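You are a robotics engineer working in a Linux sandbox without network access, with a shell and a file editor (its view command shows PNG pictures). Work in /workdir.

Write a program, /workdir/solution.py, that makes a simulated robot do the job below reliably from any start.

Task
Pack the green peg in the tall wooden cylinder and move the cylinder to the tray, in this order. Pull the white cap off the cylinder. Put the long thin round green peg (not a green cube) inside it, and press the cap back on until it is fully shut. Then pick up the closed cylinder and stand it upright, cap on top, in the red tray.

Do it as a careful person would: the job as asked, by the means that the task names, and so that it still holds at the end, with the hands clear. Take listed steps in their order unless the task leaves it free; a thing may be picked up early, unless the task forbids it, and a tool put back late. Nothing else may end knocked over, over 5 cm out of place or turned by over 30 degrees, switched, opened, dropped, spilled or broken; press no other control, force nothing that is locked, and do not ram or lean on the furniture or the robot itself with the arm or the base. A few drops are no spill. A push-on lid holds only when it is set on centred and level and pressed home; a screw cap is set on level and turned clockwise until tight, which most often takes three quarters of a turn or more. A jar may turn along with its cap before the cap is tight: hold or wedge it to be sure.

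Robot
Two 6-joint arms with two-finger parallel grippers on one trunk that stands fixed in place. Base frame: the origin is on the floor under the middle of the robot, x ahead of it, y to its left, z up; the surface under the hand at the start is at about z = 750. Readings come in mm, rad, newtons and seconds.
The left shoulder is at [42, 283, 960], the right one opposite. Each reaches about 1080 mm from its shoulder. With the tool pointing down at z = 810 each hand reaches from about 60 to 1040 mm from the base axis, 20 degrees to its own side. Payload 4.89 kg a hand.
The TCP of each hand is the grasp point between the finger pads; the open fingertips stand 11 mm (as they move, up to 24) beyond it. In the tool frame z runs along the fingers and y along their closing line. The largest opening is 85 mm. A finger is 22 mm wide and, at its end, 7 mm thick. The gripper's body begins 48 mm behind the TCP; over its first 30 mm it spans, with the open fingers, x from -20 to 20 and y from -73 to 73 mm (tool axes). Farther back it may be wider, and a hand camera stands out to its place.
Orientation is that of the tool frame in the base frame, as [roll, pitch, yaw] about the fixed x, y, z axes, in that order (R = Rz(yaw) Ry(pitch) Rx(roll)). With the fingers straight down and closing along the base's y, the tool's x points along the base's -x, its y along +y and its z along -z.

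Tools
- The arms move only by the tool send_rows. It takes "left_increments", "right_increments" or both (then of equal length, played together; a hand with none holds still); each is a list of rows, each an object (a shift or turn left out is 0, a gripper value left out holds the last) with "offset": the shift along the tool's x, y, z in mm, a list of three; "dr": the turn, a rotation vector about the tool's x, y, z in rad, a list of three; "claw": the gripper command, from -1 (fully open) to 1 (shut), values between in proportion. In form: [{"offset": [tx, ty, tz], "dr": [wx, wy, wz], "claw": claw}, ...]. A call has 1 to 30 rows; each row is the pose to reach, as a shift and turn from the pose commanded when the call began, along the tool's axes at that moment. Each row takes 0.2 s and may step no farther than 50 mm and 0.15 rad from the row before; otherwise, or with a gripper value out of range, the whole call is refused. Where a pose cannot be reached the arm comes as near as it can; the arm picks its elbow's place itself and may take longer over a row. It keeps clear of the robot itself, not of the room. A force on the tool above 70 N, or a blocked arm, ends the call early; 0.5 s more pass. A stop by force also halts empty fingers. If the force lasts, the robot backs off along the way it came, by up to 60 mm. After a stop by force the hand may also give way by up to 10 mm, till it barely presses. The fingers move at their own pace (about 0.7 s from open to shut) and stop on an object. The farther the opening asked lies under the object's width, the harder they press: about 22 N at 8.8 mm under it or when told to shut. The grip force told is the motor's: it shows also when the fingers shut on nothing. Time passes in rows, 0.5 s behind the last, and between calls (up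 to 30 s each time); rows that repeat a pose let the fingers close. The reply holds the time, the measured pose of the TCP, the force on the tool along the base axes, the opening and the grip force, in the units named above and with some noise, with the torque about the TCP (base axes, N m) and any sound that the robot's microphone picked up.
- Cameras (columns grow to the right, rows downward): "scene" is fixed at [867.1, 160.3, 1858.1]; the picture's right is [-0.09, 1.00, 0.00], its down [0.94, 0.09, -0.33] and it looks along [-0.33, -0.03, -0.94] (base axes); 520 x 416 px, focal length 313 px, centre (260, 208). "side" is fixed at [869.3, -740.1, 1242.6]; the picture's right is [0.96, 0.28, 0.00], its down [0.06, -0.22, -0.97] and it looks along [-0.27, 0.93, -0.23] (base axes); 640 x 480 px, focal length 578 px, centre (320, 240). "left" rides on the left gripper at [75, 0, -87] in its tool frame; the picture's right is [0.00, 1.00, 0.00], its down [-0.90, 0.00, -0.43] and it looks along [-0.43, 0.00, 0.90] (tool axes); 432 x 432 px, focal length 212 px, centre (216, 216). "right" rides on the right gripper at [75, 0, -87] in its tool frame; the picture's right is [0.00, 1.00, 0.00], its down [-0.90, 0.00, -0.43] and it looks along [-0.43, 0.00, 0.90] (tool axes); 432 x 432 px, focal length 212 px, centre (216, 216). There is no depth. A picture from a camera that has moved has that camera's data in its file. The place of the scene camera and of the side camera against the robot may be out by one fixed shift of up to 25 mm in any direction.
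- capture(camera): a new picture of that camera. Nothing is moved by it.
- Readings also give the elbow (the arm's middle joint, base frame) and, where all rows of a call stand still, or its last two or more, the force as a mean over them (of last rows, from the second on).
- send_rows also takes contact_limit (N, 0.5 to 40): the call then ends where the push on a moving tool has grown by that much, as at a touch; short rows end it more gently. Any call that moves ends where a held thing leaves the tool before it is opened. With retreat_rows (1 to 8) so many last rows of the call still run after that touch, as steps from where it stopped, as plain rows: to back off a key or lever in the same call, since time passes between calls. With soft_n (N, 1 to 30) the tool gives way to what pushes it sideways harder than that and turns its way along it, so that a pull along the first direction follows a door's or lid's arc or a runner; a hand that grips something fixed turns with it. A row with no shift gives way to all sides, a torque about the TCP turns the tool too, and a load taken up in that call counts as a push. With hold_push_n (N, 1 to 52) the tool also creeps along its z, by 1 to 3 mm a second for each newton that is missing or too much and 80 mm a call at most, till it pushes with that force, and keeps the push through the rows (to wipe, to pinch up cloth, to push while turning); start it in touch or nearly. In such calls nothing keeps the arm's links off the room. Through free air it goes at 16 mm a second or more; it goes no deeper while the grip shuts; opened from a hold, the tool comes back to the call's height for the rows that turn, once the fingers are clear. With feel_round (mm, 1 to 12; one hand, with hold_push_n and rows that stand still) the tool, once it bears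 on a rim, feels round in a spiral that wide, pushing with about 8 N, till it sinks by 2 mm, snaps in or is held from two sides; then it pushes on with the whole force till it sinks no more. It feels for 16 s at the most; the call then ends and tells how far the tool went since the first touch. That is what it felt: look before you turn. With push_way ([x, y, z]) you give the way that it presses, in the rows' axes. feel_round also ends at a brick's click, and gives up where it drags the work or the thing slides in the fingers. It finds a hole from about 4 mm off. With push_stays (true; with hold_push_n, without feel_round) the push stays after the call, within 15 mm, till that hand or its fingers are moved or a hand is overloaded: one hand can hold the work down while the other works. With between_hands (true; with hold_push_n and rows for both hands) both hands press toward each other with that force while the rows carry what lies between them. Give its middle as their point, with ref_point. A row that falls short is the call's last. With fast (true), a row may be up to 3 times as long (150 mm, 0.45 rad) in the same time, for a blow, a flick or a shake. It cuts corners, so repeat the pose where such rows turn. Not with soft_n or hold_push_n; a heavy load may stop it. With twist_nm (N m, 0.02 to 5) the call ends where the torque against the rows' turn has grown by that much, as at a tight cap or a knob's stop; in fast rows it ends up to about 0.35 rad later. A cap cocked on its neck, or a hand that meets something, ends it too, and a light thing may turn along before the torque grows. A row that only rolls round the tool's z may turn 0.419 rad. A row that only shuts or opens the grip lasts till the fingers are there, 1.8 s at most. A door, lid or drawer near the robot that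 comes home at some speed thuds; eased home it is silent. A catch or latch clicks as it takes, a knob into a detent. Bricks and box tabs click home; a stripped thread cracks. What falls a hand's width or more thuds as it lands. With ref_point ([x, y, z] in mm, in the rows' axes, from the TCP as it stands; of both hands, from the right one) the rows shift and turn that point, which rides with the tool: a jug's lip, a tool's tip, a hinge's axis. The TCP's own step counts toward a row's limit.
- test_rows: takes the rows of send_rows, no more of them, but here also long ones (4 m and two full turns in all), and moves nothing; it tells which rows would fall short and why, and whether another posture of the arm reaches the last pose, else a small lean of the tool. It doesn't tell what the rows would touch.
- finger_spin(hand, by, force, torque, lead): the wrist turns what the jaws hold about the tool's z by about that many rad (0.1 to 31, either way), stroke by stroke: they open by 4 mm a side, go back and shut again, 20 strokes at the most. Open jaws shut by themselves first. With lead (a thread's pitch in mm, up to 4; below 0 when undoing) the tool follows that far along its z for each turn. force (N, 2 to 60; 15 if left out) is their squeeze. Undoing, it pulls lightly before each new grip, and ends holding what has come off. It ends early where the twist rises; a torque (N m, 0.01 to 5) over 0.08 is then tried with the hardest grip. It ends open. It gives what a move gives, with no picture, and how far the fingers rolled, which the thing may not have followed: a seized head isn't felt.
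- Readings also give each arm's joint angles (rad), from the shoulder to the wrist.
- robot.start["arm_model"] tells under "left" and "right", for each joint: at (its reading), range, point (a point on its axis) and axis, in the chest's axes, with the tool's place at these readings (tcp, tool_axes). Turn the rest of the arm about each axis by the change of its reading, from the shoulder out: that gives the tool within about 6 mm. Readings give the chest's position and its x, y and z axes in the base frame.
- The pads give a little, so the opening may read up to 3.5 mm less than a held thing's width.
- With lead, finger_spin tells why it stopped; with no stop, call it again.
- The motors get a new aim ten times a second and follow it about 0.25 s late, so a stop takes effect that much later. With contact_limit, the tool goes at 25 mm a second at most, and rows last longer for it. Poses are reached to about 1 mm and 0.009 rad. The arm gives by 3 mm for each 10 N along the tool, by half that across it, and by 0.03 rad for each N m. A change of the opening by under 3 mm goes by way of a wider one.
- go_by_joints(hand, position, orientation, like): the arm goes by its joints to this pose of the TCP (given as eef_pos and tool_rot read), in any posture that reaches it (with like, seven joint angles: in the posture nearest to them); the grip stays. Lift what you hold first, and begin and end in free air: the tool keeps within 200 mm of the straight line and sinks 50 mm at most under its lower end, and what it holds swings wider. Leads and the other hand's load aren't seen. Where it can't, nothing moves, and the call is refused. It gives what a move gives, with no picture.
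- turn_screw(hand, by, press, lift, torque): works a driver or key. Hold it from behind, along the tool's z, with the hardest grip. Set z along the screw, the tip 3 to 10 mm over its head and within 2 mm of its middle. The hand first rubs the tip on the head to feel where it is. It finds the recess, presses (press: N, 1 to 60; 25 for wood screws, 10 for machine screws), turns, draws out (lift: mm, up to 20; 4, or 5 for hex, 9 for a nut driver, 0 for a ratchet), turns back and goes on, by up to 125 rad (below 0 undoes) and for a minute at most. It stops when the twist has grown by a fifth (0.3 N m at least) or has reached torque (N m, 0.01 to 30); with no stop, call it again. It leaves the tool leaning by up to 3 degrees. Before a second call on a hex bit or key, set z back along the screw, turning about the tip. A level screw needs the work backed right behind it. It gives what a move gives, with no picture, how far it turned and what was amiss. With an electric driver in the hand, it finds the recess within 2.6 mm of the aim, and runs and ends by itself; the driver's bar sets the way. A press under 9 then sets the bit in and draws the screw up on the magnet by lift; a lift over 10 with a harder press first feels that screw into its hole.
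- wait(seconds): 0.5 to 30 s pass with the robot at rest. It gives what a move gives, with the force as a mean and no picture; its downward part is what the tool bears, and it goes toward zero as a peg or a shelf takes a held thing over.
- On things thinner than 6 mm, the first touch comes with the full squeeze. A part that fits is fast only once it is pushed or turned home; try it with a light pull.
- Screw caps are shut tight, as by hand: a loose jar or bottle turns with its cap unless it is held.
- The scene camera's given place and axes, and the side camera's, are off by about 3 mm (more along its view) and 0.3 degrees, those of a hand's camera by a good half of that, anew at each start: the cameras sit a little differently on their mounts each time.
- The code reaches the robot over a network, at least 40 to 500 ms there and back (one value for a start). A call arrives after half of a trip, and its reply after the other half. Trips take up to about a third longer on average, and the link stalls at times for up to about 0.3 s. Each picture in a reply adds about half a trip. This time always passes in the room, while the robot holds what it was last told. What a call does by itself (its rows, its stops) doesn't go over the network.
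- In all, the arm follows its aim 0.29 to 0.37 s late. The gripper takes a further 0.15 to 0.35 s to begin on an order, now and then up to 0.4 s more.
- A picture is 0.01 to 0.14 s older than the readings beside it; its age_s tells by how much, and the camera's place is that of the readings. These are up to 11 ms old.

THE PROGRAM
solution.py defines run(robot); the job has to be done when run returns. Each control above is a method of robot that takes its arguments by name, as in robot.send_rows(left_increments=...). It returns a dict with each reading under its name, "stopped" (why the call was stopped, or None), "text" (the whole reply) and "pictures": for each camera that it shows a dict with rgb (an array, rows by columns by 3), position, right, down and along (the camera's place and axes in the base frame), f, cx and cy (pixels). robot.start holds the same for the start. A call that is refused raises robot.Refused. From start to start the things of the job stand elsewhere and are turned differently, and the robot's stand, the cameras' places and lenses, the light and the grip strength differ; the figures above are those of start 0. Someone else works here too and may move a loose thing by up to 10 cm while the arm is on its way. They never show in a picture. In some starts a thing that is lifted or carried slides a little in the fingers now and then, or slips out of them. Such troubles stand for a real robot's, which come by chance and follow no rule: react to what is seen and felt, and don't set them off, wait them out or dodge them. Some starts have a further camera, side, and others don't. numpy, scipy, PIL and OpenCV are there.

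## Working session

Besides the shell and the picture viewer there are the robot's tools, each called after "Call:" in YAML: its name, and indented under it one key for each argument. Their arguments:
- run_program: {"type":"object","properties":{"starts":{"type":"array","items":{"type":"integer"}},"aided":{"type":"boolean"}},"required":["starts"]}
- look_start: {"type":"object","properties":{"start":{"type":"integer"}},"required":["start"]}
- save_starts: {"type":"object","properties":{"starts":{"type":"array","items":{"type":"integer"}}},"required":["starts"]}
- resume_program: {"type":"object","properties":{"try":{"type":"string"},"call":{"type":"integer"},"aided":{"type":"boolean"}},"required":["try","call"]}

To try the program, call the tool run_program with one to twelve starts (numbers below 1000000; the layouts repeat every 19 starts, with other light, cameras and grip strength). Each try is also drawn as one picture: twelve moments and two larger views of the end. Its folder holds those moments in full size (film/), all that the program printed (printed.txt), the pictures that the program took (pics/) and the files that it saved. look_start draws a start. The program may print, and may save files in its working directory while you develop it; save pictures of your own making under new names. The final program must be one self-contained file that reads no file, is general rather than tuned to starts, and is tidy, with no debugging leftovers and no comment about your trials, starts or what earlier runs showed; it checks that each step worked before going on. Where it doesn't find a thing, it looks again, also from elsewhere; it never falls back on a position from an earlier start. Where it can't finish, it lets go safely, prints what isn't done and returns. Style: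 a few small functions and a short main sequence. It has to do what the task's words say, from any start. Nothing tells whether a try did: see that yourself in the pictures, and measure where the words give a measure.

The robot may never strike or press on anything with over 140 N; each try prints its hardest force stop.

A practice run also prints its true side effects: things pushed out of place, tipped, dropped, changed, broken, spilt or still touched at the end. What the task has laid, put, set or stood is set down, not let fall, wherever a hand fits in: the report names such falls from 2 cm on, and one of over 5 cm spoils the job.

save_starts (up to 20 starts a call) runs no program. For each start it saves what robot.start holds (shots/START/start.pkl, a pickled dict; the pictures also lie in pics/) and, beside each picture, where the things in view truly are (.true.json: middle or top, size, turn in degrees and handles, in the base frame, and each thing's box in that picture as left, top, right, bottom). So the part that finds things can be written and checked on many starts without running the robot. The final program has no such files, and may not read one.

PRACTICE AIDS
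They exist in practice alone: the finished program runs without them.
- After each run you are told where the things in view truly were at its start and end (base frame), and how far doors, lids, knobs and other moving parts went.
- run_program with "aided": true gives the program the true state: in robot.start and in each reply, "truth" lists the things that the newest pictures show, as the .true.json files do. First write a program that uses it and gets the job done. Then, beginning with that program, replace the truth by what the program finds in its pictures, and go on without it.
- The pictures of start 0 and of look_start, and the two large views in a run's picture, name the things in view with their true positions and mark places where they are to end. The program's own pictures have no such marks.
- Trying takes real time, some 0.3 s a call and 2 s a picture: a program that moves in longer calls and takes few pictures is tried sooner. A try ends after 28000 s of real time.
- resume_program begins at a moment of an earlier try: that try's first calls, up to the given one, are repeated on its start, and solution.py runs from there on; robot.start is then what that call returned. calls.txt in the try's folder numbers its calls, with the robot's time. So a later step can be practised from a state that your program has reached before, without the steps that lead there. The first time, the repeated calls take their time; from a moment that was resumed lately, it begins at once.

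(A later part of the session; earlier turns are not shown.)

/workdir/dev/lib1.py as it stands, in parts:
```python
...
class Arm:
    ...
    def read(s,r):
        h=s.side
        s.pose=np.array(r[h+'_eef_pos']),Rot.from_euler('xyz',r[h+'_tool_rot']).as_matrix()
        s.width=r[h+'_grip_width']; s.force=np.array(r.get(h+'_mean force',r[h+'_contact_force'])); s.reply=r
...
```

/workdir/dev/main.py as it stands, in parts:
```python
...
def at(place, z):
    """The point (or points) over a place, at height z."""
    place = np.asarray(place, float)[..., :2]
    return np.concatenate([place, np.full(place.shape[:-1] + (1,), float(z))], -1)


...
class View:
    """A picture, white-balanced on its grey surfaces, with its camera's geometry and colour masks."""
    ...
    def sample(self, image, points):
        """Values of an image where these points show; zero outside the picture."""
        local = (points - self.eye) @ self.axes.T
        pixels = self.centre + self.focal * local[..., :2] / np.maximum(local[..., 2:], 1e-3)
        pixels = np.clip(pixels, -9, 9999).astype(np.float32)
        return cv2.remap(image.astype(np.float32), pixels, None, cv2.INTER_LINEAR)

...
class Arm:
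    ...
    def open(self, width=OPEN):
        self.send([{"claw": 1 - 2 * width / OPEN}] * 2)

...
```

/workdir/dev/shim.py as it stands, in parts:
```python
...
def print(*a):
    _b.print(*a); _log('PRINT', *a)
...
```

Call:
run_program:
  starts: [17,3,11,12,18,19,20,22]
  aided: true

```text
start 17: the program ran to its end; ended at 224 s after 130 calls; force stops 0; side effects: none; picture: runs/008_start17/film.png
truly, at the start (base frame, mm): wooden cylinder middle [860.0, 75.0, 868.0], turned 178.0 degrees; thin peg middle [524.0, -29.0, 758.0], turned -87.0 degrees; tray red top [610.0, 80.0, 754.0], turned 90.0 degrees; cube middle [590.0, 253.0, 787.0], turned 148.0 degrees
truly, at the end (base frame, mm): wooden cylinder middle [616.0, 82.0, 872.0], turned 172.0 degrees; thin peg middle [609.0, 90.0, 797.0], turned -46.0 degrees; tray red top [610.0, 80.0, 754.0], turned 90.0 degrees; white cylinder cap middle [616.0, 82.0, 981.0], turned 171.0 degrees; bottle cap middle [473.0, 44.0, 778.0], turned -129.0 degrees; hazelnut drink bottle middle [414.0, 93.0, 779.0], turned -129.0 degrees; cube middle [517.0, 56.0, 762.0], turned 96.0 degrees; cube middle [590.0, 253.0, 787.0], turned 148.0 degrees; cube middle [439.0, 192.0, 762.0], turned 148.0 degrees; sorting tray middle [610.0, 80.0, 764.0], turned 90.0 degrees; cube middle [591.0, 251.0, 762.0], turned 103.0 degrees; cube middle [444.0, -20.0, 762.0], turned 141.0 degrees; cube middle [422.0, 243.0, 762.0], turned 147.0 degrees; cube middle [553.0, 270.0, 762.0], turned 132.0 degrees; cube middle [347.0, 57.0, 762.0], turned 130.0 degrees; cube middle [691.0, 167.0, 762.0], turned 115.0 degrees
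Done.

start 3: the program ran to its end; ended at 161 s after 93 calls; force stops 0; side effects: wooden cylinder/cap is still touched; picture: runs/008_start3/film.png
truly, at the start (base frame, mm): wooden cylinder middle [802.0, 74.0, 868.0], turned -142.0 degrees; thin peg middle [524.0, -28.0, 758.0], turned -87.0 degrees; tray red top [625.0, 61.0, 754.0], turned -93.0 degrees; white cylinder cap middle [802.0, 74.0, 977.0], turned -142.0 degrees; cube middle [590.0, 253.0, 787.0], turned 148.0 degrees
truly, at the end (base frame, mm): wooden cylinder middle [794.0, -217.0, 868.0], turned -161.0 degrees; thin peg middle [464.0, -53.0, 758.0], turned -83.0 degrees; tray red top [625.0, 61.0, 754.0], turned -93.0 degrees; white cylinder cap middle [524.0, -419.0, 1084.0], turned -128.0 degrees; cube middle [451.0, -19.0, 762.0], turned 127.0 degrees; bottle cap middle [473.0, 44.0, 778.0], turned -129.0 degrees; cube middle [553.0, -70.0, 762.0], turned 107.0 degrees; cube middle [376.0, -125.0, 762.0], turned 123.0 degrees; cube middle [517.0, 56.0, 762.0], turned 96.0 degrees; cube middle [317.0, -106.0, 762.0], turned 117.0 degrees; hazelnut drink bottle middle [414.0, 93.0, 779.0], turned -129.0 degrees; cube middle [347.0, 57.0, 762.0], turned 130.0 degrees; cube middle [612.0, -137.0, 762.0], turned 139.0 degrees; cube middle [297.0, 16.0, 762.0], turned 145.0 degrees; sorting tray middle [625.0, 61.0, 764.0], turned -93.0 degrees; cube middle [439.0, 192.0, 762.0], turned 148.0 degrees
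Trying to put the peg in the tube: the left hand missed the peg.
Trying to put the peg in the tube: the left hand missed the peg.
Trying to put the peg in the tube: the left hand missed the peg.
Trying to put the peg in the tube: the left hand missed the peg.
Not done: put the peg in the tube; press the cap on; stand the tube in the tray

start 11: the program ran to its end; ended at 283 s after 177 calls; force stops 0; side effects: none; picture: runs/008_start11/film.png
truly, at the start (base frame, mm): wooden cylinder middle [933.0, 39.0, 868.0], turned -143.0 degrees; thin peg middle [574.0, -29.0, 758.0], turned -87.0 degrees; tray red top [685.0, 43.0, 754.0], turned 95.0 degrees; hazelnut drink bottle middle [464.0, 93.0, 779.0], turned -129.0 degrees
truly, at the end (base frame, mm): wooden cylinder middle [688.0, 48.0, 872.0], turned -148.0 degrees; thin peg middle [701.0, 43.0, 797.0], turned -64.0 degrees; tray red top [685.0, 43.0, 754.0], turned 95.0 degrees; hazelnut drink bottle middle [464.0, 93.0, 779.0], turned -129.0 degrees; bottle cap middle [523.0, 44.0, 778.0], turned -129.0 degrees; cube middle [567.0, 56.0, 762.0], turned 96.0 degrees; cube middle [489.0, 192.0, 762.0], turned 148.0 degrees; cube middle [397.0, 57.0, 762.0], turned 130.0 degrees; cube middle [494.0, -20.0, 762.0], turned 141.0 degrees; cube middle [472.0, 243.0, 762.0], turned 147.0 degrees; white cylinder cap middle [688.0, 48.0, 981.0], turned -147.0 degrees; cube middle [394.0, 222.0, 762.0], turned 132.0 degrees; cube middle [640.0, 253.0, 787.0], turned 148.0 degrees; cube middle [347.0, 16.0, 762.0], turned 145.0 degrees; cube middle [603.0, 270.0, 762.0], turned 132.0 degrees; sorting tray middle [685.0, 43.0, 764.0], turned 95.0 degrees
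Trying to stand the tube in the tray: the tube is not in the tray.
Trying to stand the tube in the tray: the tube has moved.
Trying to stand the tube in the tray: the tube has moved.
Trying to stand the tube in the tray: the tube has moved.
Not done: stand the tube in the tray

start 12: the program ran to its end; ended at 213 s after 131 calls; force stops 0; side effects: none; picture: runs/008_start12/film.png
truly, at the start (base frame, mm): wooden cylinder middle [893.0, 161.0, 868.0], turned 126.0 degrees; thin peg middle [574.0, 21.0, 758.0], turned -87.0 degrees; tray red top [692.0, 96.0, 754.0], turned 90.0 degrees; cube middle [426.0, -75.0, 762.0], turned 123.0 degrees
truly, at the end (base frame, mm): wooden cylinder middle [703.0, 97.0, 872.0], turned 113.0 degrees; thin peg middle [716.0, 92.0, 797.0], turned -38.0 degrees; tray red top [691.0, 96.0, 754.0], turned 90.0 degrees; white cylinder cap middle [703.0, 97.0, 981.0], turned 109.0 degrees; bottle cap middle [523.0, 94.0, 778.0], turned -129.0 degrees; cube middle [567.0, 106.0, 762.0], turned 96.0 degrees; hazelnut drink bottle middle [464.0, 143.0, 779.0], turned -129.0 degrees; sorting tray middle [691.0, 96.0, 764.0], turned 90.0 degrees; cube middle [640.0, 303.0, 787.0], turned 148.0 degrees; cube middle [494.0, 30.0, 762.0], turned 141.0 degrees; cube middle [603.0, -21.0, 762.0], turned 107.0 degrees; cube middle [489.0, 242.0, 762.0], turned 148.0 degrees; cube middle [741.0, 217.0, 762.0], turned 115.0 degrees; cube middle [641.0, 301.0, 762.0], turned 103.0 degrees; cube middle [770.0, 74.0, 762.0], turned 97.0 degrees; cube middle [603.0, 320.0, 762.0], turned 132.0 degrees
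Done.

start 18: the program ran to its end; ended at 214 s after 126 calls; force stops 0; side effects: none; picture: runs/008_start18/film.png
truly, at the start (base frame, mm): wooden cylinder middle [966.0, 185.0, 868.0], turned -11.0 degrees; thin peg middle [574.0, 21.0, 758.0], turned -87.0 degrees; tray red top [660.0, 130.0, 754.0], turned 90.0 degrees
truly, at the end (base frame, mm): wooden cylinder middle [658.0, 109.0, 872.0], turned -19.0 degrees; thin peg middle [670.0, 104.0, 797.0], turned -67.0 degrees; tray red top [660.0, 130.0, 754.0], turned 90.0 degrees; white cylinder cap middle [658.0, 109.0, 981.0], turned -16.0 degrees; bottle cap middle [523.0, 94.0, 778.0], turned -129.0 degrees; cube middle [567.0, 106.0, 762.0], turned 96.0 degrees; hazelnut drink bottle middle [464.0, 143.0, 779.0], turned -129.0 degrees; sorting tray middle [660.0, 130.0, 764.0], turned 90.0 degrees; cube middle [494.0, 30.0, 762.0], turned 141.0 degrees; cube middle [489.0, 242.0, 762.0], turned 148.0 degrees; cube middle [640.0, 303.0, 787.0], turned 148.0 degrees; cube middle [603.0, -21.0, 762.0], turned 107.0 degrees; cube middle [397.0, 107.0, 762.0], turned 130.0 degrees; cube middle [472.0, 293.0, 762.0], turned 147.0 degrees; cube middle [641.0, 301.0, 762.0], turned 103.0 degrees; cube middle [603.0, 320.0, 762.0], turned 132.0 degrees
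Done.

start 19: the program ran to its end; ended at 224 s after 120 calls; force stops 0; side effects: none; picture: runs/008_start19/film.png
truly, at the start (base frame, mm): wooden cylinder middle [968.0, 99.0, 868.0], turned -57.0 degrees; thin peg middle [524.0, -29.0, 758.0], turned -87.0 degrees; tray red top [610.0, 80.0, 754.0], turned 90.0 degrees
truly, at the end (base frame, mm): wooden cylinder middle [610.0, 82.0, 872.0], turned -67.0 degrees; thin peg middle [611.0, 80.0, 797.0], turned -61.0 degrees; tray red top [610.0, 80.0, 754.0], turned 90.0 degrees; white cylinder cap middle [610.0, 82.0, 981.0], turned -68.0 degrees; bottle cap middle [473.0, 44.0, 778.0], turned -129.0 degrees; hazelnut drink bottle middle [414.0, 93.0, 779.0], turned -129.0 degrees; cube middle [517.0, 56.0, 762.0], turned 96.0 degrees; cube middle [590.0, 253.0, 787.0], turned 148.0 degrees; cube middle [439.0, 192.0, 762.0], turned 148.0 degrees; sorting tray middle [610.0, 80.0, 764.0], turned 90.0 degrees; cube middle [444.0, -20.0, 762.0], turned 141.0 degrees; cube middle [591.0, 251.0, 762.0], turned 103.0 degrees; cube middle [422.0, 243.0, 762.0], turned 147.0 degrees; cube middle [553.0, 270.0, 762.0], turned 132.0 degrees; cube middle [347.0, 57.0, 762.0], turned 130.0 degrees; cube middle [691.0, 167.0, 762.0], turned 115.0 degrees
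Done.

start 20: the program ran to its end; ended at 223 s after 129 calls; force stops 0; side effects: none; picture: runs/008_start20/film.png
truly, at the start (base frame, mm): wooden cylinder middle [1022.0, 94.0, 868.0], turned 133.0 degrees; thin peg middle [574.0, -29.0, 758.0], turned -87.0 degrees; tray red top [660.0, 80.0, 754.0], turned 90.0 degrees
truly, at the end (base frame, mm): wooden cylinder middle [664.0, 68.0, 872.0], turned 126.0 degrees; thin peg middle [657.0, 68.0, 797.0], turned -99.0 degrees; tray red top [660.0, 80.0, 754.0], turned 90.0 degrees; white cylinder cap middle [664.0, 68.0, 981.0], turned 126.0 degrees; bottle cap middle [523.0, 44.0, 778.0], turned -129.0 degrees; hazelnut drink bottle middle [464.0, 93.0, 779.0], turned -129.0 degrees; cube middle [567.0, 56.0, 762.0], turned 96.0 degrees; sorting tray middle [660.0, 80.0, 764.0], turned 90.0 degrees; cube middle [640.0, 253.0, 787.0], turned 148.0 degrees; cube middle [489.0, 192.0, 762.0], turned 148.0 degrees; cube middle [494.0, -20.0, 762.0], turned 141.0 degrees; cube middle [641.0, 251.0, 762.0], turned 103.0 degrees; cube middle [472.0, 243.0, 762.0], turned 147.0 degrees; cube middle [397.0, 57.0, 762.0], turned 130.0 degrees; cube middle [603.0, -71.0, 762.0], turned 107.0 degrees; cube middle [603.0, 270.0, 762.0], turned 132.0 degrees
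Done.

start 22: the program ran to its end; ended at 236 s after 126 calls; force stops 0; side effects: none; picture: runs/008_start22/film.png
truly, at the start (base frame, mm): wooden cylinder middle [802.0, 74.0, 868.0], turned -142.0 degrees; thin peg middle [524.0, -29.0, 758.0], turned -87.0 degrees; tray red top [625.0, 61.0, 754.0], turned -93.0 degrees; white cylinder cap middle [802.0, 74.0, 977.0], turned -142.0 degrees; cube middle [590.0, 253.0, 787.0], turned 148.0 degrees
truly, at the end (base frame, mm): wooden cylinder middle [627.0, 39.0, 872.0], turned -150.0 degrees; thin peg middle [625.0, 37.0, 797.0], turned -95.0 degrees; tray red top [625.0, 61.0, 754.0], turned -93.0 degrees; white cylinder cap middle [627.0, 39.0, 981.0], turned -151.0 degrees; bottle cap middle [473.0, 44.0, 778.0], turned -129.0 degrees; cube middle [517.0, 56.0, 762.0], turned 96.0 degrees; hazelnut drink bottle middle [414.0, 93.0, 779.0], turned -129.0 degrees; sorting tray middle [625.0, 61.0, 764.0], turned -93.0 degrees; cube middle [444.0, -20.0, 762.0], turned 141.0 degrees; cube middle [590.0, 253.0, 787.0], turned 148.0 degrees; cube middle [439.0, 192.0, 762.0], turned 148.0 degrees; cube middle [553.0, -71.0, 762.0], turned 107.0 degrees; cube middle [691.0, 167.0, 762.0], turned 115.0 degrees; cube middle [591.0, 251.0, 762.0], turned 103.0 degrees; cube middle [347.0, 57.0, 762.0], turned 130.0 degrees; cube middle [553.0, 270.0, 762.0], turned 132.0 degrees
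Done.
```

```bash
cd /workdir; grep -n -A200 "pick_peg/open" runs/008_start3/log.txt | grep -v "park_right\|cylinder cap" | cut -c1-170 | head -60; echo; grep -B14 -A6 "missed the peg" runs/008_start17/log.txt | cut -c1-170; for s in 11 12 18 19 20 22; do echo == $s; grep -A1000 "stand_in_tray/sight_tray" runs/008_start$s/log.txt | grep "find_tray\|measure\|PRINT\|T wooden\|bare_neck" | cut -c1-150 | head -14; done
```

```text
89: 48   81.3 l put_peg_in/pick_peg/open 2 [ 704.8 -160.2  898.4] F [ 0.1 -0.1 -0.1] w 35.7 0.1
91- 49   83.5 l put_peg_in/pick_peg/look_at/travel/move 7 [ 703.3 -160.7 1091.1] F [0.1 0.  0.5] w 35.7 0.1
92- 50   86.5 l put_peg_in/pick_peg/look_at/travel/move 11 [ 524.2  -27.4 1089.8] F [-0.6  0.5  0.1] w 35.7 0.1
93- 51        CAP left put_peg_in/pick_peg/look_at/look
94-        = find_peg (array([522. , -27.9]), np.float64(0.047583106992987664))
95- 52   89.3 l put_peg_in/pick_peg/travel/move 7 [ 523.9  -27.3 1089. ] F [-0.3 -0.3 -0.2] w 35.7 0.0
96- 53   91.9 l put_peg_in/pick_peg/travel/move 9 [521.8 -27.6 833.8] F [ 0.6 -0.4 -0.2] w 35.7 0.0
97- 54        CAP left put_peg_in/pick_peg/look
98-        = find_peg (array([524. , -28.3]), np.float64(0.04164258080286206))
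99- 55   93.9 l put_peg_in/pick_peg/move 3 [523.1 -28.6 815.1] F [ 0.4 -0.2 -0.1] w 35.7 0.0
100-        T thin peg [464. -53. 758.] 90 -83.0
101- 56   96.7 l put_peg_in/pick_peg/lower 10 [524.  -28.8 776.1] F [ 0.1 -0.2 -0.3] w 35.7 0.0
102: 57   98.5 l put_peg_in/pick_peg/open 2 [524.  -28.8 776.2] F [-0.1  0.1  0. ] w 0.0 29.1
103-PRINT Trying to put the peg in the tube: the left hand missed the peg.
106: 59  101.5 l put_peg_in/pick_peg/open 2 [524.  -28.8 776.2] F [0.  0.1 0.2] w 35.8 0.0
108- 60  104.3 l put_peg_in/pick_peg/look_at/travel/move 10 [ 524.9  -28.5 1090.6] F [-0.6  0.5  0.6] w 35.8 0.1
110- 61  106.5 l put_peg_in/pick_peg/look_at/travel/move 7 [ 524.   -29.  1090.3] F [-0.1 -0.3  0.1] w 35.8 0.1
111- 62        CAP left put_peg_in/pick_peg/look_at/look
112-        = find_peg (array([461.9, -52.1]), np.float64(0.11710874722119476))
113- 63  109.5 l put_peg_in/pick_peg/travel/move 8 [ 461.7  -52.3 1090.5] F [-0.1 -0.2  0.1] w 35.8 0.0
114- 64  112.1 l put_peg_in/pick_peg/travel/move 9 [462.2 -52.4 834. ] F [ 0.2 -0.3 -0.3] w 35.8 0.2
116- 65        CAP left put_peg_in/pick_peg/look
117-        = find_peg (array([464. , -52.1]), np.float64(0.1243550004878402))
118- 66  114.1 l put_peg_in/pick_peg/move 3 [463.4 -51.4 814.6] F [ 0.3 -0.2 -0.2] w 35.8 0.0
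120- 67  115.5 l put_peg_in/pick_peg/move 3 [463.5 -51.4 814.7] F [-0.  -0.3 -0.1] w 35.8 0.0
121- 68  117.4 l put_peg_in/pick_peg/lower 10 [463.7 -52.8 797.8] F [0.4 0.  1. ] w 35.8 0.4 stopped in row 6 (left hand): the force on the tool changed by as much as was
122: 69  119.2 l put_peg_in/pick_peg/open 2 [463.5 -52.  797.8] F [-0.   0.2  0.5] w 0.0 28.4
123-PRINT Trying to put the peg in the tube: the left hand missed the peg.
125: 71  122.4 l put_peg_in/pick_peg/open 2 [463.5 -52.  797.8] F [-0.2  0.   0.3] w 36.1 0.0
126- 72  125.2 l put_peg_in/pick_peg/look_at/travel/move 10 [ 465.6  -51.4 1090.2] F [-0.6  0.2  0.8] w 36.1 0.0
127- 73  127.6 l put_peg_in/pick_peg/look_at/travel/move 8 [ 462.7  -52.9 1090.1] F [ 0.  -0.1 -0.2] w 36.1 0.1
128- 74        CAP left put_peg_in/pick_peg/look_at/look
129-        = find_peg (array([462.8, -51.6]), np.float64(0.1243550004878402))
130- 75  130.6 l put_peg_in/pick_peg/travel/move 8 [ 463.   -51.5 1089. ] F [-0.1 -0.3  0.1] w 36.1 0.0
131- 76  133.2 l put_peg_in/pick_peg/travel/move 9 [463.2 -50.3 836.4] F [ 0.2  0.1 -0.2] w 36.1 0.1
133- 77        CAP left put_peg_in/pick_peg/look
134-        = find_peg (array([464. , -52.3]), np.float64(0.13255153621045318))
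135- 78  135.3 l put_peg_in/pick_peg/move 3 [464.5 -52.1 815.7] F [ 0.1 -0.2  0. ] w 36.1 0.1
137- 79  137.1 l put_peg_in/pick_peg/lower 10 [465.3 -53.  797.7] F [-1.2  0.8  1.5] w 36.1 0.7 stopped in row 6 (left hand): the force on the tool changed by as much as 
138: 80  138.7 l put_peg_in/pick_peg/open 2 [464.9 -52.7 797.7] F [0.  0.2 0.7] w 0.0 27.7
139-PRINT Trying to put the peg in the tube: the left hand missed the peg.
142: 82  141.9 l put_peg_in/pick_peg/open 2 [464.9 -52.7 797.8] F [ 0.2 -0.   0.5] w 36.2 0.2
143- 83  144.7 l put_peg_in/pick_peg/look_at/travel/move 10 [ 462.8  -54.9 1089.7] F [-0.5  0.4  0.9] w 36.2 0.1
144- 84  147.1 l put_peg_in/pick_peg/look_at/travel/move 8 [ 465.4  -51.6 1090.3] F [ 0.3 -0.1  0. ] w 36.2 0.1
145- 85        CAP left put_peg_in/pick_peg/look_at/look
146-        = find_peg (array([462.5, -51.8]), np.float64(0.1243550004878402))
147- 86  150.1 l put_peg_in/pick_peg/travel/move 8 [ 461.7  -51.9 1090.3] F [ 0.1 -0.1  0.3] w 36.2 0.0
148- 87  152.7 l put_peg_in/pick_peg/travel/move 9 [460.5 -53.8 836. ] F [ 0.5 -0.5 -0.4] w 36.2 0.0
150- 88        CAP left put_peg_in/pick_peg/look
151-        = find_peg (array([463.9, -52.1]), np.float64(0.1243550004878402))
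152- 89  154.7 l put_peg_in/pick_peg/move 3 [465.  -51.7 815.1] F [ 0.2 -0.3 -0.3] w 36.2 0.1
154- 90  156.1 l put_peg_in/pick_peg/move 3 [463.9 -51.7 814.5] F [-0.  -0.1  0. ] w 36.2 0.0
155- 91  157.8 l put_peg_in/pick_peg/lower 10 [464. -52. 798.] F [0.5 0.6 0.4] w 36.2 0.6 stopped in row 6 (left hand): the force on the tool changed by as much as was as
156: 92  159.6 l put_peg_in/pick_peg/open 2 [464.  -51.5 797.7] F [0.1 0.1 0.4] w 0.0 28.6
157-PRINT Trying to put the peg in the tube: the left hand missed the peg.
159-PRINT Not done: put the peg in the tube; press the cap on; stand the tube in the tray

== 11
        = find_tray None
        T wooden cylinder [ 822. -214. 1060.] 1 -160.0
        T wooden cylinder [ 423.  197. 1192.] 39 -121.0
        T wooden cylinder [ 423.  196. 1192.] 39 -121.0
        = find_tray (array([695.,  12.]), np.float64(3.141592653589793))
        T wooden cylinder [695.  14. 954.] 1 -150.0
        T wooden cylinder [695.  12. 954.] 1 -150.0
        = find_tray (array([684.,  53.]), np.float64(1.5707963267948966))
        T wooden cylinder [684.  51. 953.] 0 -148.0
        T wooden cylinder [685.  52. 953.] 0 -148.0
        = find_tray (array([693.7,  22.3]), np.float64(0.07677188517247413))
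        T wooden cylinder [694.  23. 952.] 1 -150.0
        T wooden cylinder [694.  23. 953.] 1 -150.0
        = find_tray (array([687.4,  47.7]), np.float64(1.6756732583531415))
== 12
        = find_tray None
        T wooden cylinder [ 777. -126.  868.] 0 105.0
        T wooden cylinder [ 778. -127. 1061.] 0 105.0
        T wooden cylinder [ 422.  205. 1190.] 39 123.0
        = find_tray None
        T wooden cylinder [ 426. -103. 1195.] 37 123.0
        = find_tray (array([689., 105.]), np.float64(1.5707963267948966))
        T wooden cylinder [695. 105. 946.] 2 113.0
        T wooden cylinder [692. 104. 948.] 2 113.0
        = find_tray (array([697., 100.]), np.float64(1.5707963267948966))
        T wooden cylinder [699.  99. 948.] 3 113.0
        = find_tray (array([697.,  99.]), np.float64(1.5707963267948966))
        T wooden cylinder [699.  98. 873.] 3 113.0
        T wooden cylinder [703.  97. 872.] 0 113.0
== 18
        T wooden cylinder [ 805. -162.  868.] 0 -33.0
        = find_tray None
        T wooden cylinder [ 805. -161.  868.] 0 -33.0
        T wooden cylinder [ 805. -160. 1060.] 0 -33.0
        T wooden cylinder [ 422.  199. 1194.] 39 -4.0
        = find_tray None
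        T wooden cylinder [ 423.  -99. 1194.] 39 -4.0
        = find_tray (array([660., 109.]), np.float64(1.5707963267948966))
        T wooden cylinder [657. 110. 951.] 0 -19.0
        T wooden cylinder [659. 109. 953.] 0 -19.0
        = find_tray (array([664., 112.]), np.float64(1.5707963267948966))
        T wooden cylinder [658. 109. 872.] 0 -19.0
        = measure_tube [660.5 107. ]
        = bare_neck 3.0031242
== 19
        T wooden cylinder [ 822. -210.  868.] 0 -79.0
        = find_tray (array([612.,  81.]), np.float64(1.5707963267948966))
        T wooden cylinder [ 823. -211.  953.] 1 -79.0
        T wooden cylinder [609.  81. 953.] 0 -67.0
        = find_tray (array([612.,  81.]), np.float64(1.5707963267948966))
        T wooden cylinder [611.  83. 872.] 0 -67.0
        T wooden cylinder [610.  82. 872.] 0 -67.0
        = measure_tube [613.9  82. ]
        = bare_neck 4.4624996
PRINT Done.
== 20
        = find_tray (array([642.,  97.]), np.float64(1.5707963267948966))
        T wooden cylinder [ 819. -212.  953.] 0 113.0
        T wooden cylinder [646.  96. 952.] 0 127.0
        T wooden cylinder [647.  96. 952.] 0 127.0
        = find_tray (array([662.,  67.]), np.float64(1.5707963267948966))
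        T wooden cylinder [667.  66. 953.] 0 126.0
        T wooden cylinder [667.  65. 953.] 0 126.0
        = find_tray (array([662.,  63.]), np.float64(1.5707963267948966))
        T wooden cylinder [663.  67. 872.] 0 126.0
        T wooden cylinder [664.  68. 872.] 0 126.0
        = measure_tube [659.8  67.4]
        = bare_neck 3.9827156
PRINT Done.
== 22
        T wooden cylinder [ 820. -210.  868.] 0 -160.0
        = find_tray (array([627.7,  77. ]), np.float64(1.53632729912211))
        T wooden cylinder [ 820. -211.  953.] 0 -160.0
        T wooden cylinder [627.  77. 955.] 0 -147.0
        T wooden cylinder [629.  77. 952.] 0 -147.0
        = find_tray (array([627.9,  62. ]), np.float64(1.5308176183008997))
        T wooden cylinder [629.  61. 953.] 0 -148.0
        = find_tray (array([626.5,  39. ]), np.float64(1.508377556639783))
        T wooden cylinder [628.  38. 953.] 0 -150.0
        T wooden cylinder [628.  38. 952.] 0 -150.0
        T wooden cylinder [629.  38. 952.] 0 -150.0
        = find_tray (array([626.5,  43.6]), np.float64(1.516794876739142))
        T wooden cylinder [627.  39. 872.] 0 -150.0
        = measure_tube [626.  39.]
```

```bash
cd /workdir; cat > dev/mont.py <<'E'
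import sys,glob
from PIL import Image
fs=sys.argv[1:]
n=min(4,len(fs));W=Image.new('RGB',(432*n,432*((len(fs)+n-1)//n)))
for i,f in enumerate(fs): W.paste(Image.open(f).crop((0,0,432,432)),(432*(i%n),432*(i//n)))
W.save('/workdir/my/m1.png');print([f[-24:] for f in fs])
E
python3 dev/mont.py $(for s in 11 18 22; do ls runs/008_start$s/pics/*_right.png | tail -n +3 | head -3 ; done) $(ls runs/008_start3/pics/*left.png | tail -3)
```

```text
['art11/pics/150_right.png', 'art11/pics/160_right.png', 'art11/pics/163_right.png', 'art18/pics/136_right.png', 'art18/pics/148_right.png', 'art22/pics/136_right.png', 'art22/pics/142_right.png', 'art22/pics/145_right.png', 'start3/pics/097_left.png', 'start3/pics/107_left.png', 'start3/pics/111_left.png']
```

View /workdir/my/m1.png

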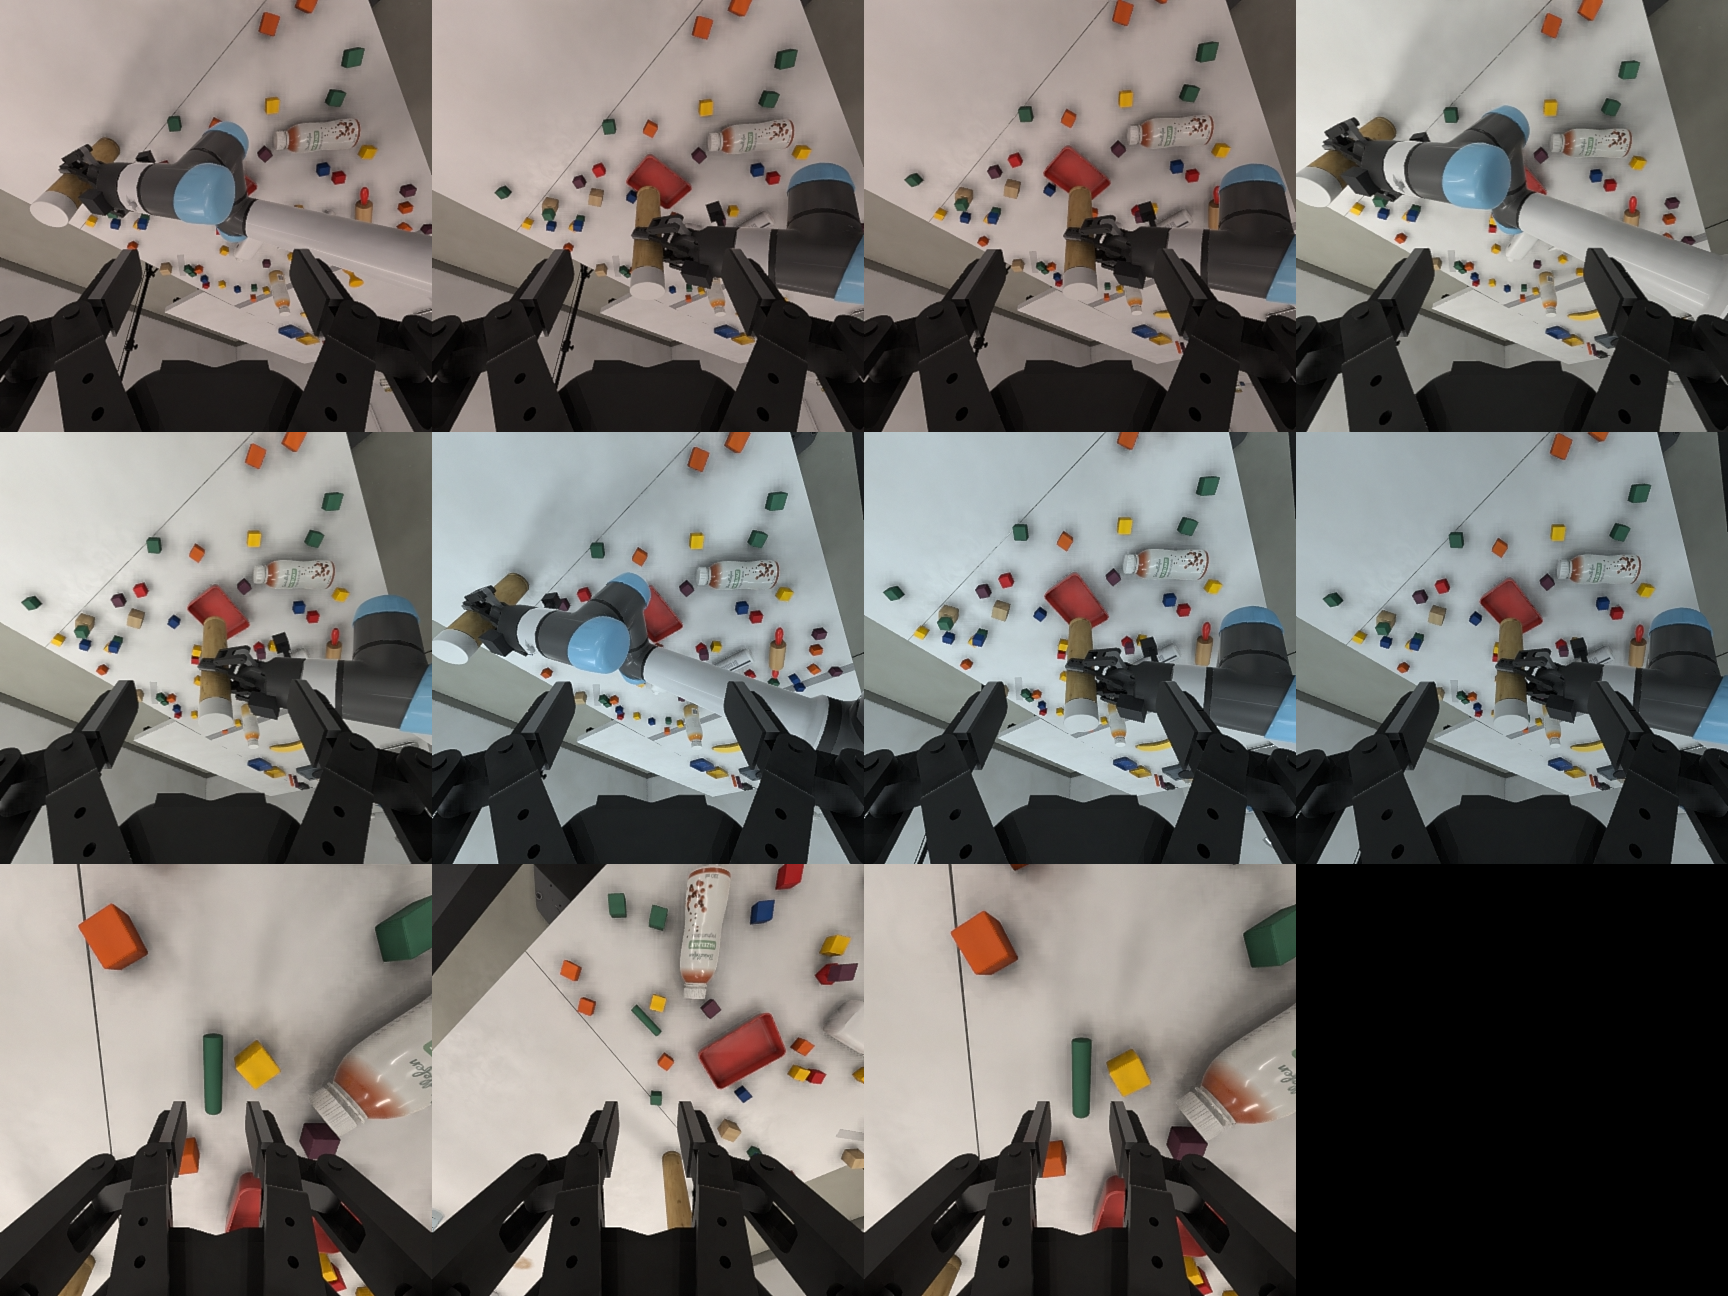

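```bash
cd /workdir/dev; cat > t4.py <<'E'
exec(open('main.py').read())
import json,glob,sys
from PIL import Image
np.set_printoptions(precision=2,suppress=True)
def load(f):
    d=json.load(open(f[:-4]+'.json')); d['rgb']=np.array(Image.open(f).convert('RGB')); return d
def wb(p):
    rgb = cv2.GaussianBlur(np.asarray(p["rgb"], np.float32), (0, 0), 0.6)
    grey = rgb[(np.ptp(rgb, axis=2) < 0.25 * rgb.max(2)) & (rgb.max(2) > 40)]
    return rgb/np.median(grey[grey.sum(1) >= np.median(grey.sum(1))], axis=0)
tiles=[]
for s,c in [(11,(685,43)),(18,(660,130)),(22,(625,61)),(20,(660,80)),(12,(692,96)),(19,(610,80))]:
    f=sorted(glob.glob(f'../runs/008_start{s}/pics/*_right.png'))[-1];p=load(f);v=View(p);w=wb(p)
    g=np.stack(np.meshgrid(np.arange(-100,100,1.)+c[0],np.arange(-100,100,1.)+c[1],indexing='ij'),-1)
    a=v.sample(w,at(g,768));m=v.sample(v.red,at(g,768))
    tiles.append(np.vstack([np.clip(a*200,0,255),np.dstack([m*255]*3)]))
    print(s,[(a[i,j][0].round(2),(a[i,j][1:]/a[i,j][0])) for i,j in [(90,70),(90,100),(90,130),(62,100),(100,160)]])
Image.fromarray(np.hstack(tiles).astype(np.uint8)).save('../my/m1.png')
E
python3 t4.py
```

```text
11 [(np.float32(0.86), array([0.39, 0.37], dtype=float32)), (np.float32(0.82), array([0.41, 0.38], dtype=float32)), (np.float32(0.78), array([0.41, 0.39], dtype=float32)), (np.float32(0.76), array([0.41, 0.39], dtype=float32)), (np.float32(0.61), array([0.41, 0.39], dtype=float32))]
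18 [(np.float32(0.82), array([0.39, 0.37], dtype=float32)), (np.float32(0.82), array([0.39, 0.37], dtype=float32)), (np.float32(0.78), array([0.39, 0.37], dtype=float32)), (np.float32(0.76), array([0.41, 0.39], dtype=float32)), (np.float32(0.6), array([0.33, 0.28], dtype=float32))]
22 [(np.float32(0.81), array([0.36, 0.34], dtype=float32)), (np.float32(0.81), array([0.38, 0.36], dtype=float32)), (np.float32(0.76), array([0.38, 0.35], dtype=float32)), (np.float32(0.74), array([0.42, 0.4 ], dtype=float32)), (np.float32(0.58), array([0.35, 0.32], dtype=float32))]
20 [(np.float32(0.82), array([0.39, 0.37], dtype=float32)), (np.float32(0.81), array([0.39, 0.37], dtype=float32)), (np.float32(0.78), array([0.39, 0.37], dtype=float32)), (np.float32(0.74), array([0.42, 0.4 ], dtype=float32)), (np.float32(0.61), array([0.44, 0.42], dtype=float32))]
12 [(np.float32(0.87), array([0.43, 0.4 ], dtype=float32)), (np.float32(0.87), array([0.43, 0.41], dtype=float32)), (np.float32(0.83), array([0.43, 0.41], dtype=float32)), (np.float32(0.74), array([0.45, 0.42], dtype=float32)), (np.float32(0.65), array([0.38, 0.35], dtype=float32))]
19 [(np.float32(0.85), array([0.37, 0.35], dtype=float32)), (np.float32(0.84), array([0.37, 0.35], dtype=float32)), (np.float32(0.8), array([0.38, 0.36], dtype=float32)), (np.float32(0.75), array([0.4 , 0.38], dtype=float32)), (np.float32(0.57), array([0.38, 0.31], dtype=float32))]
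```

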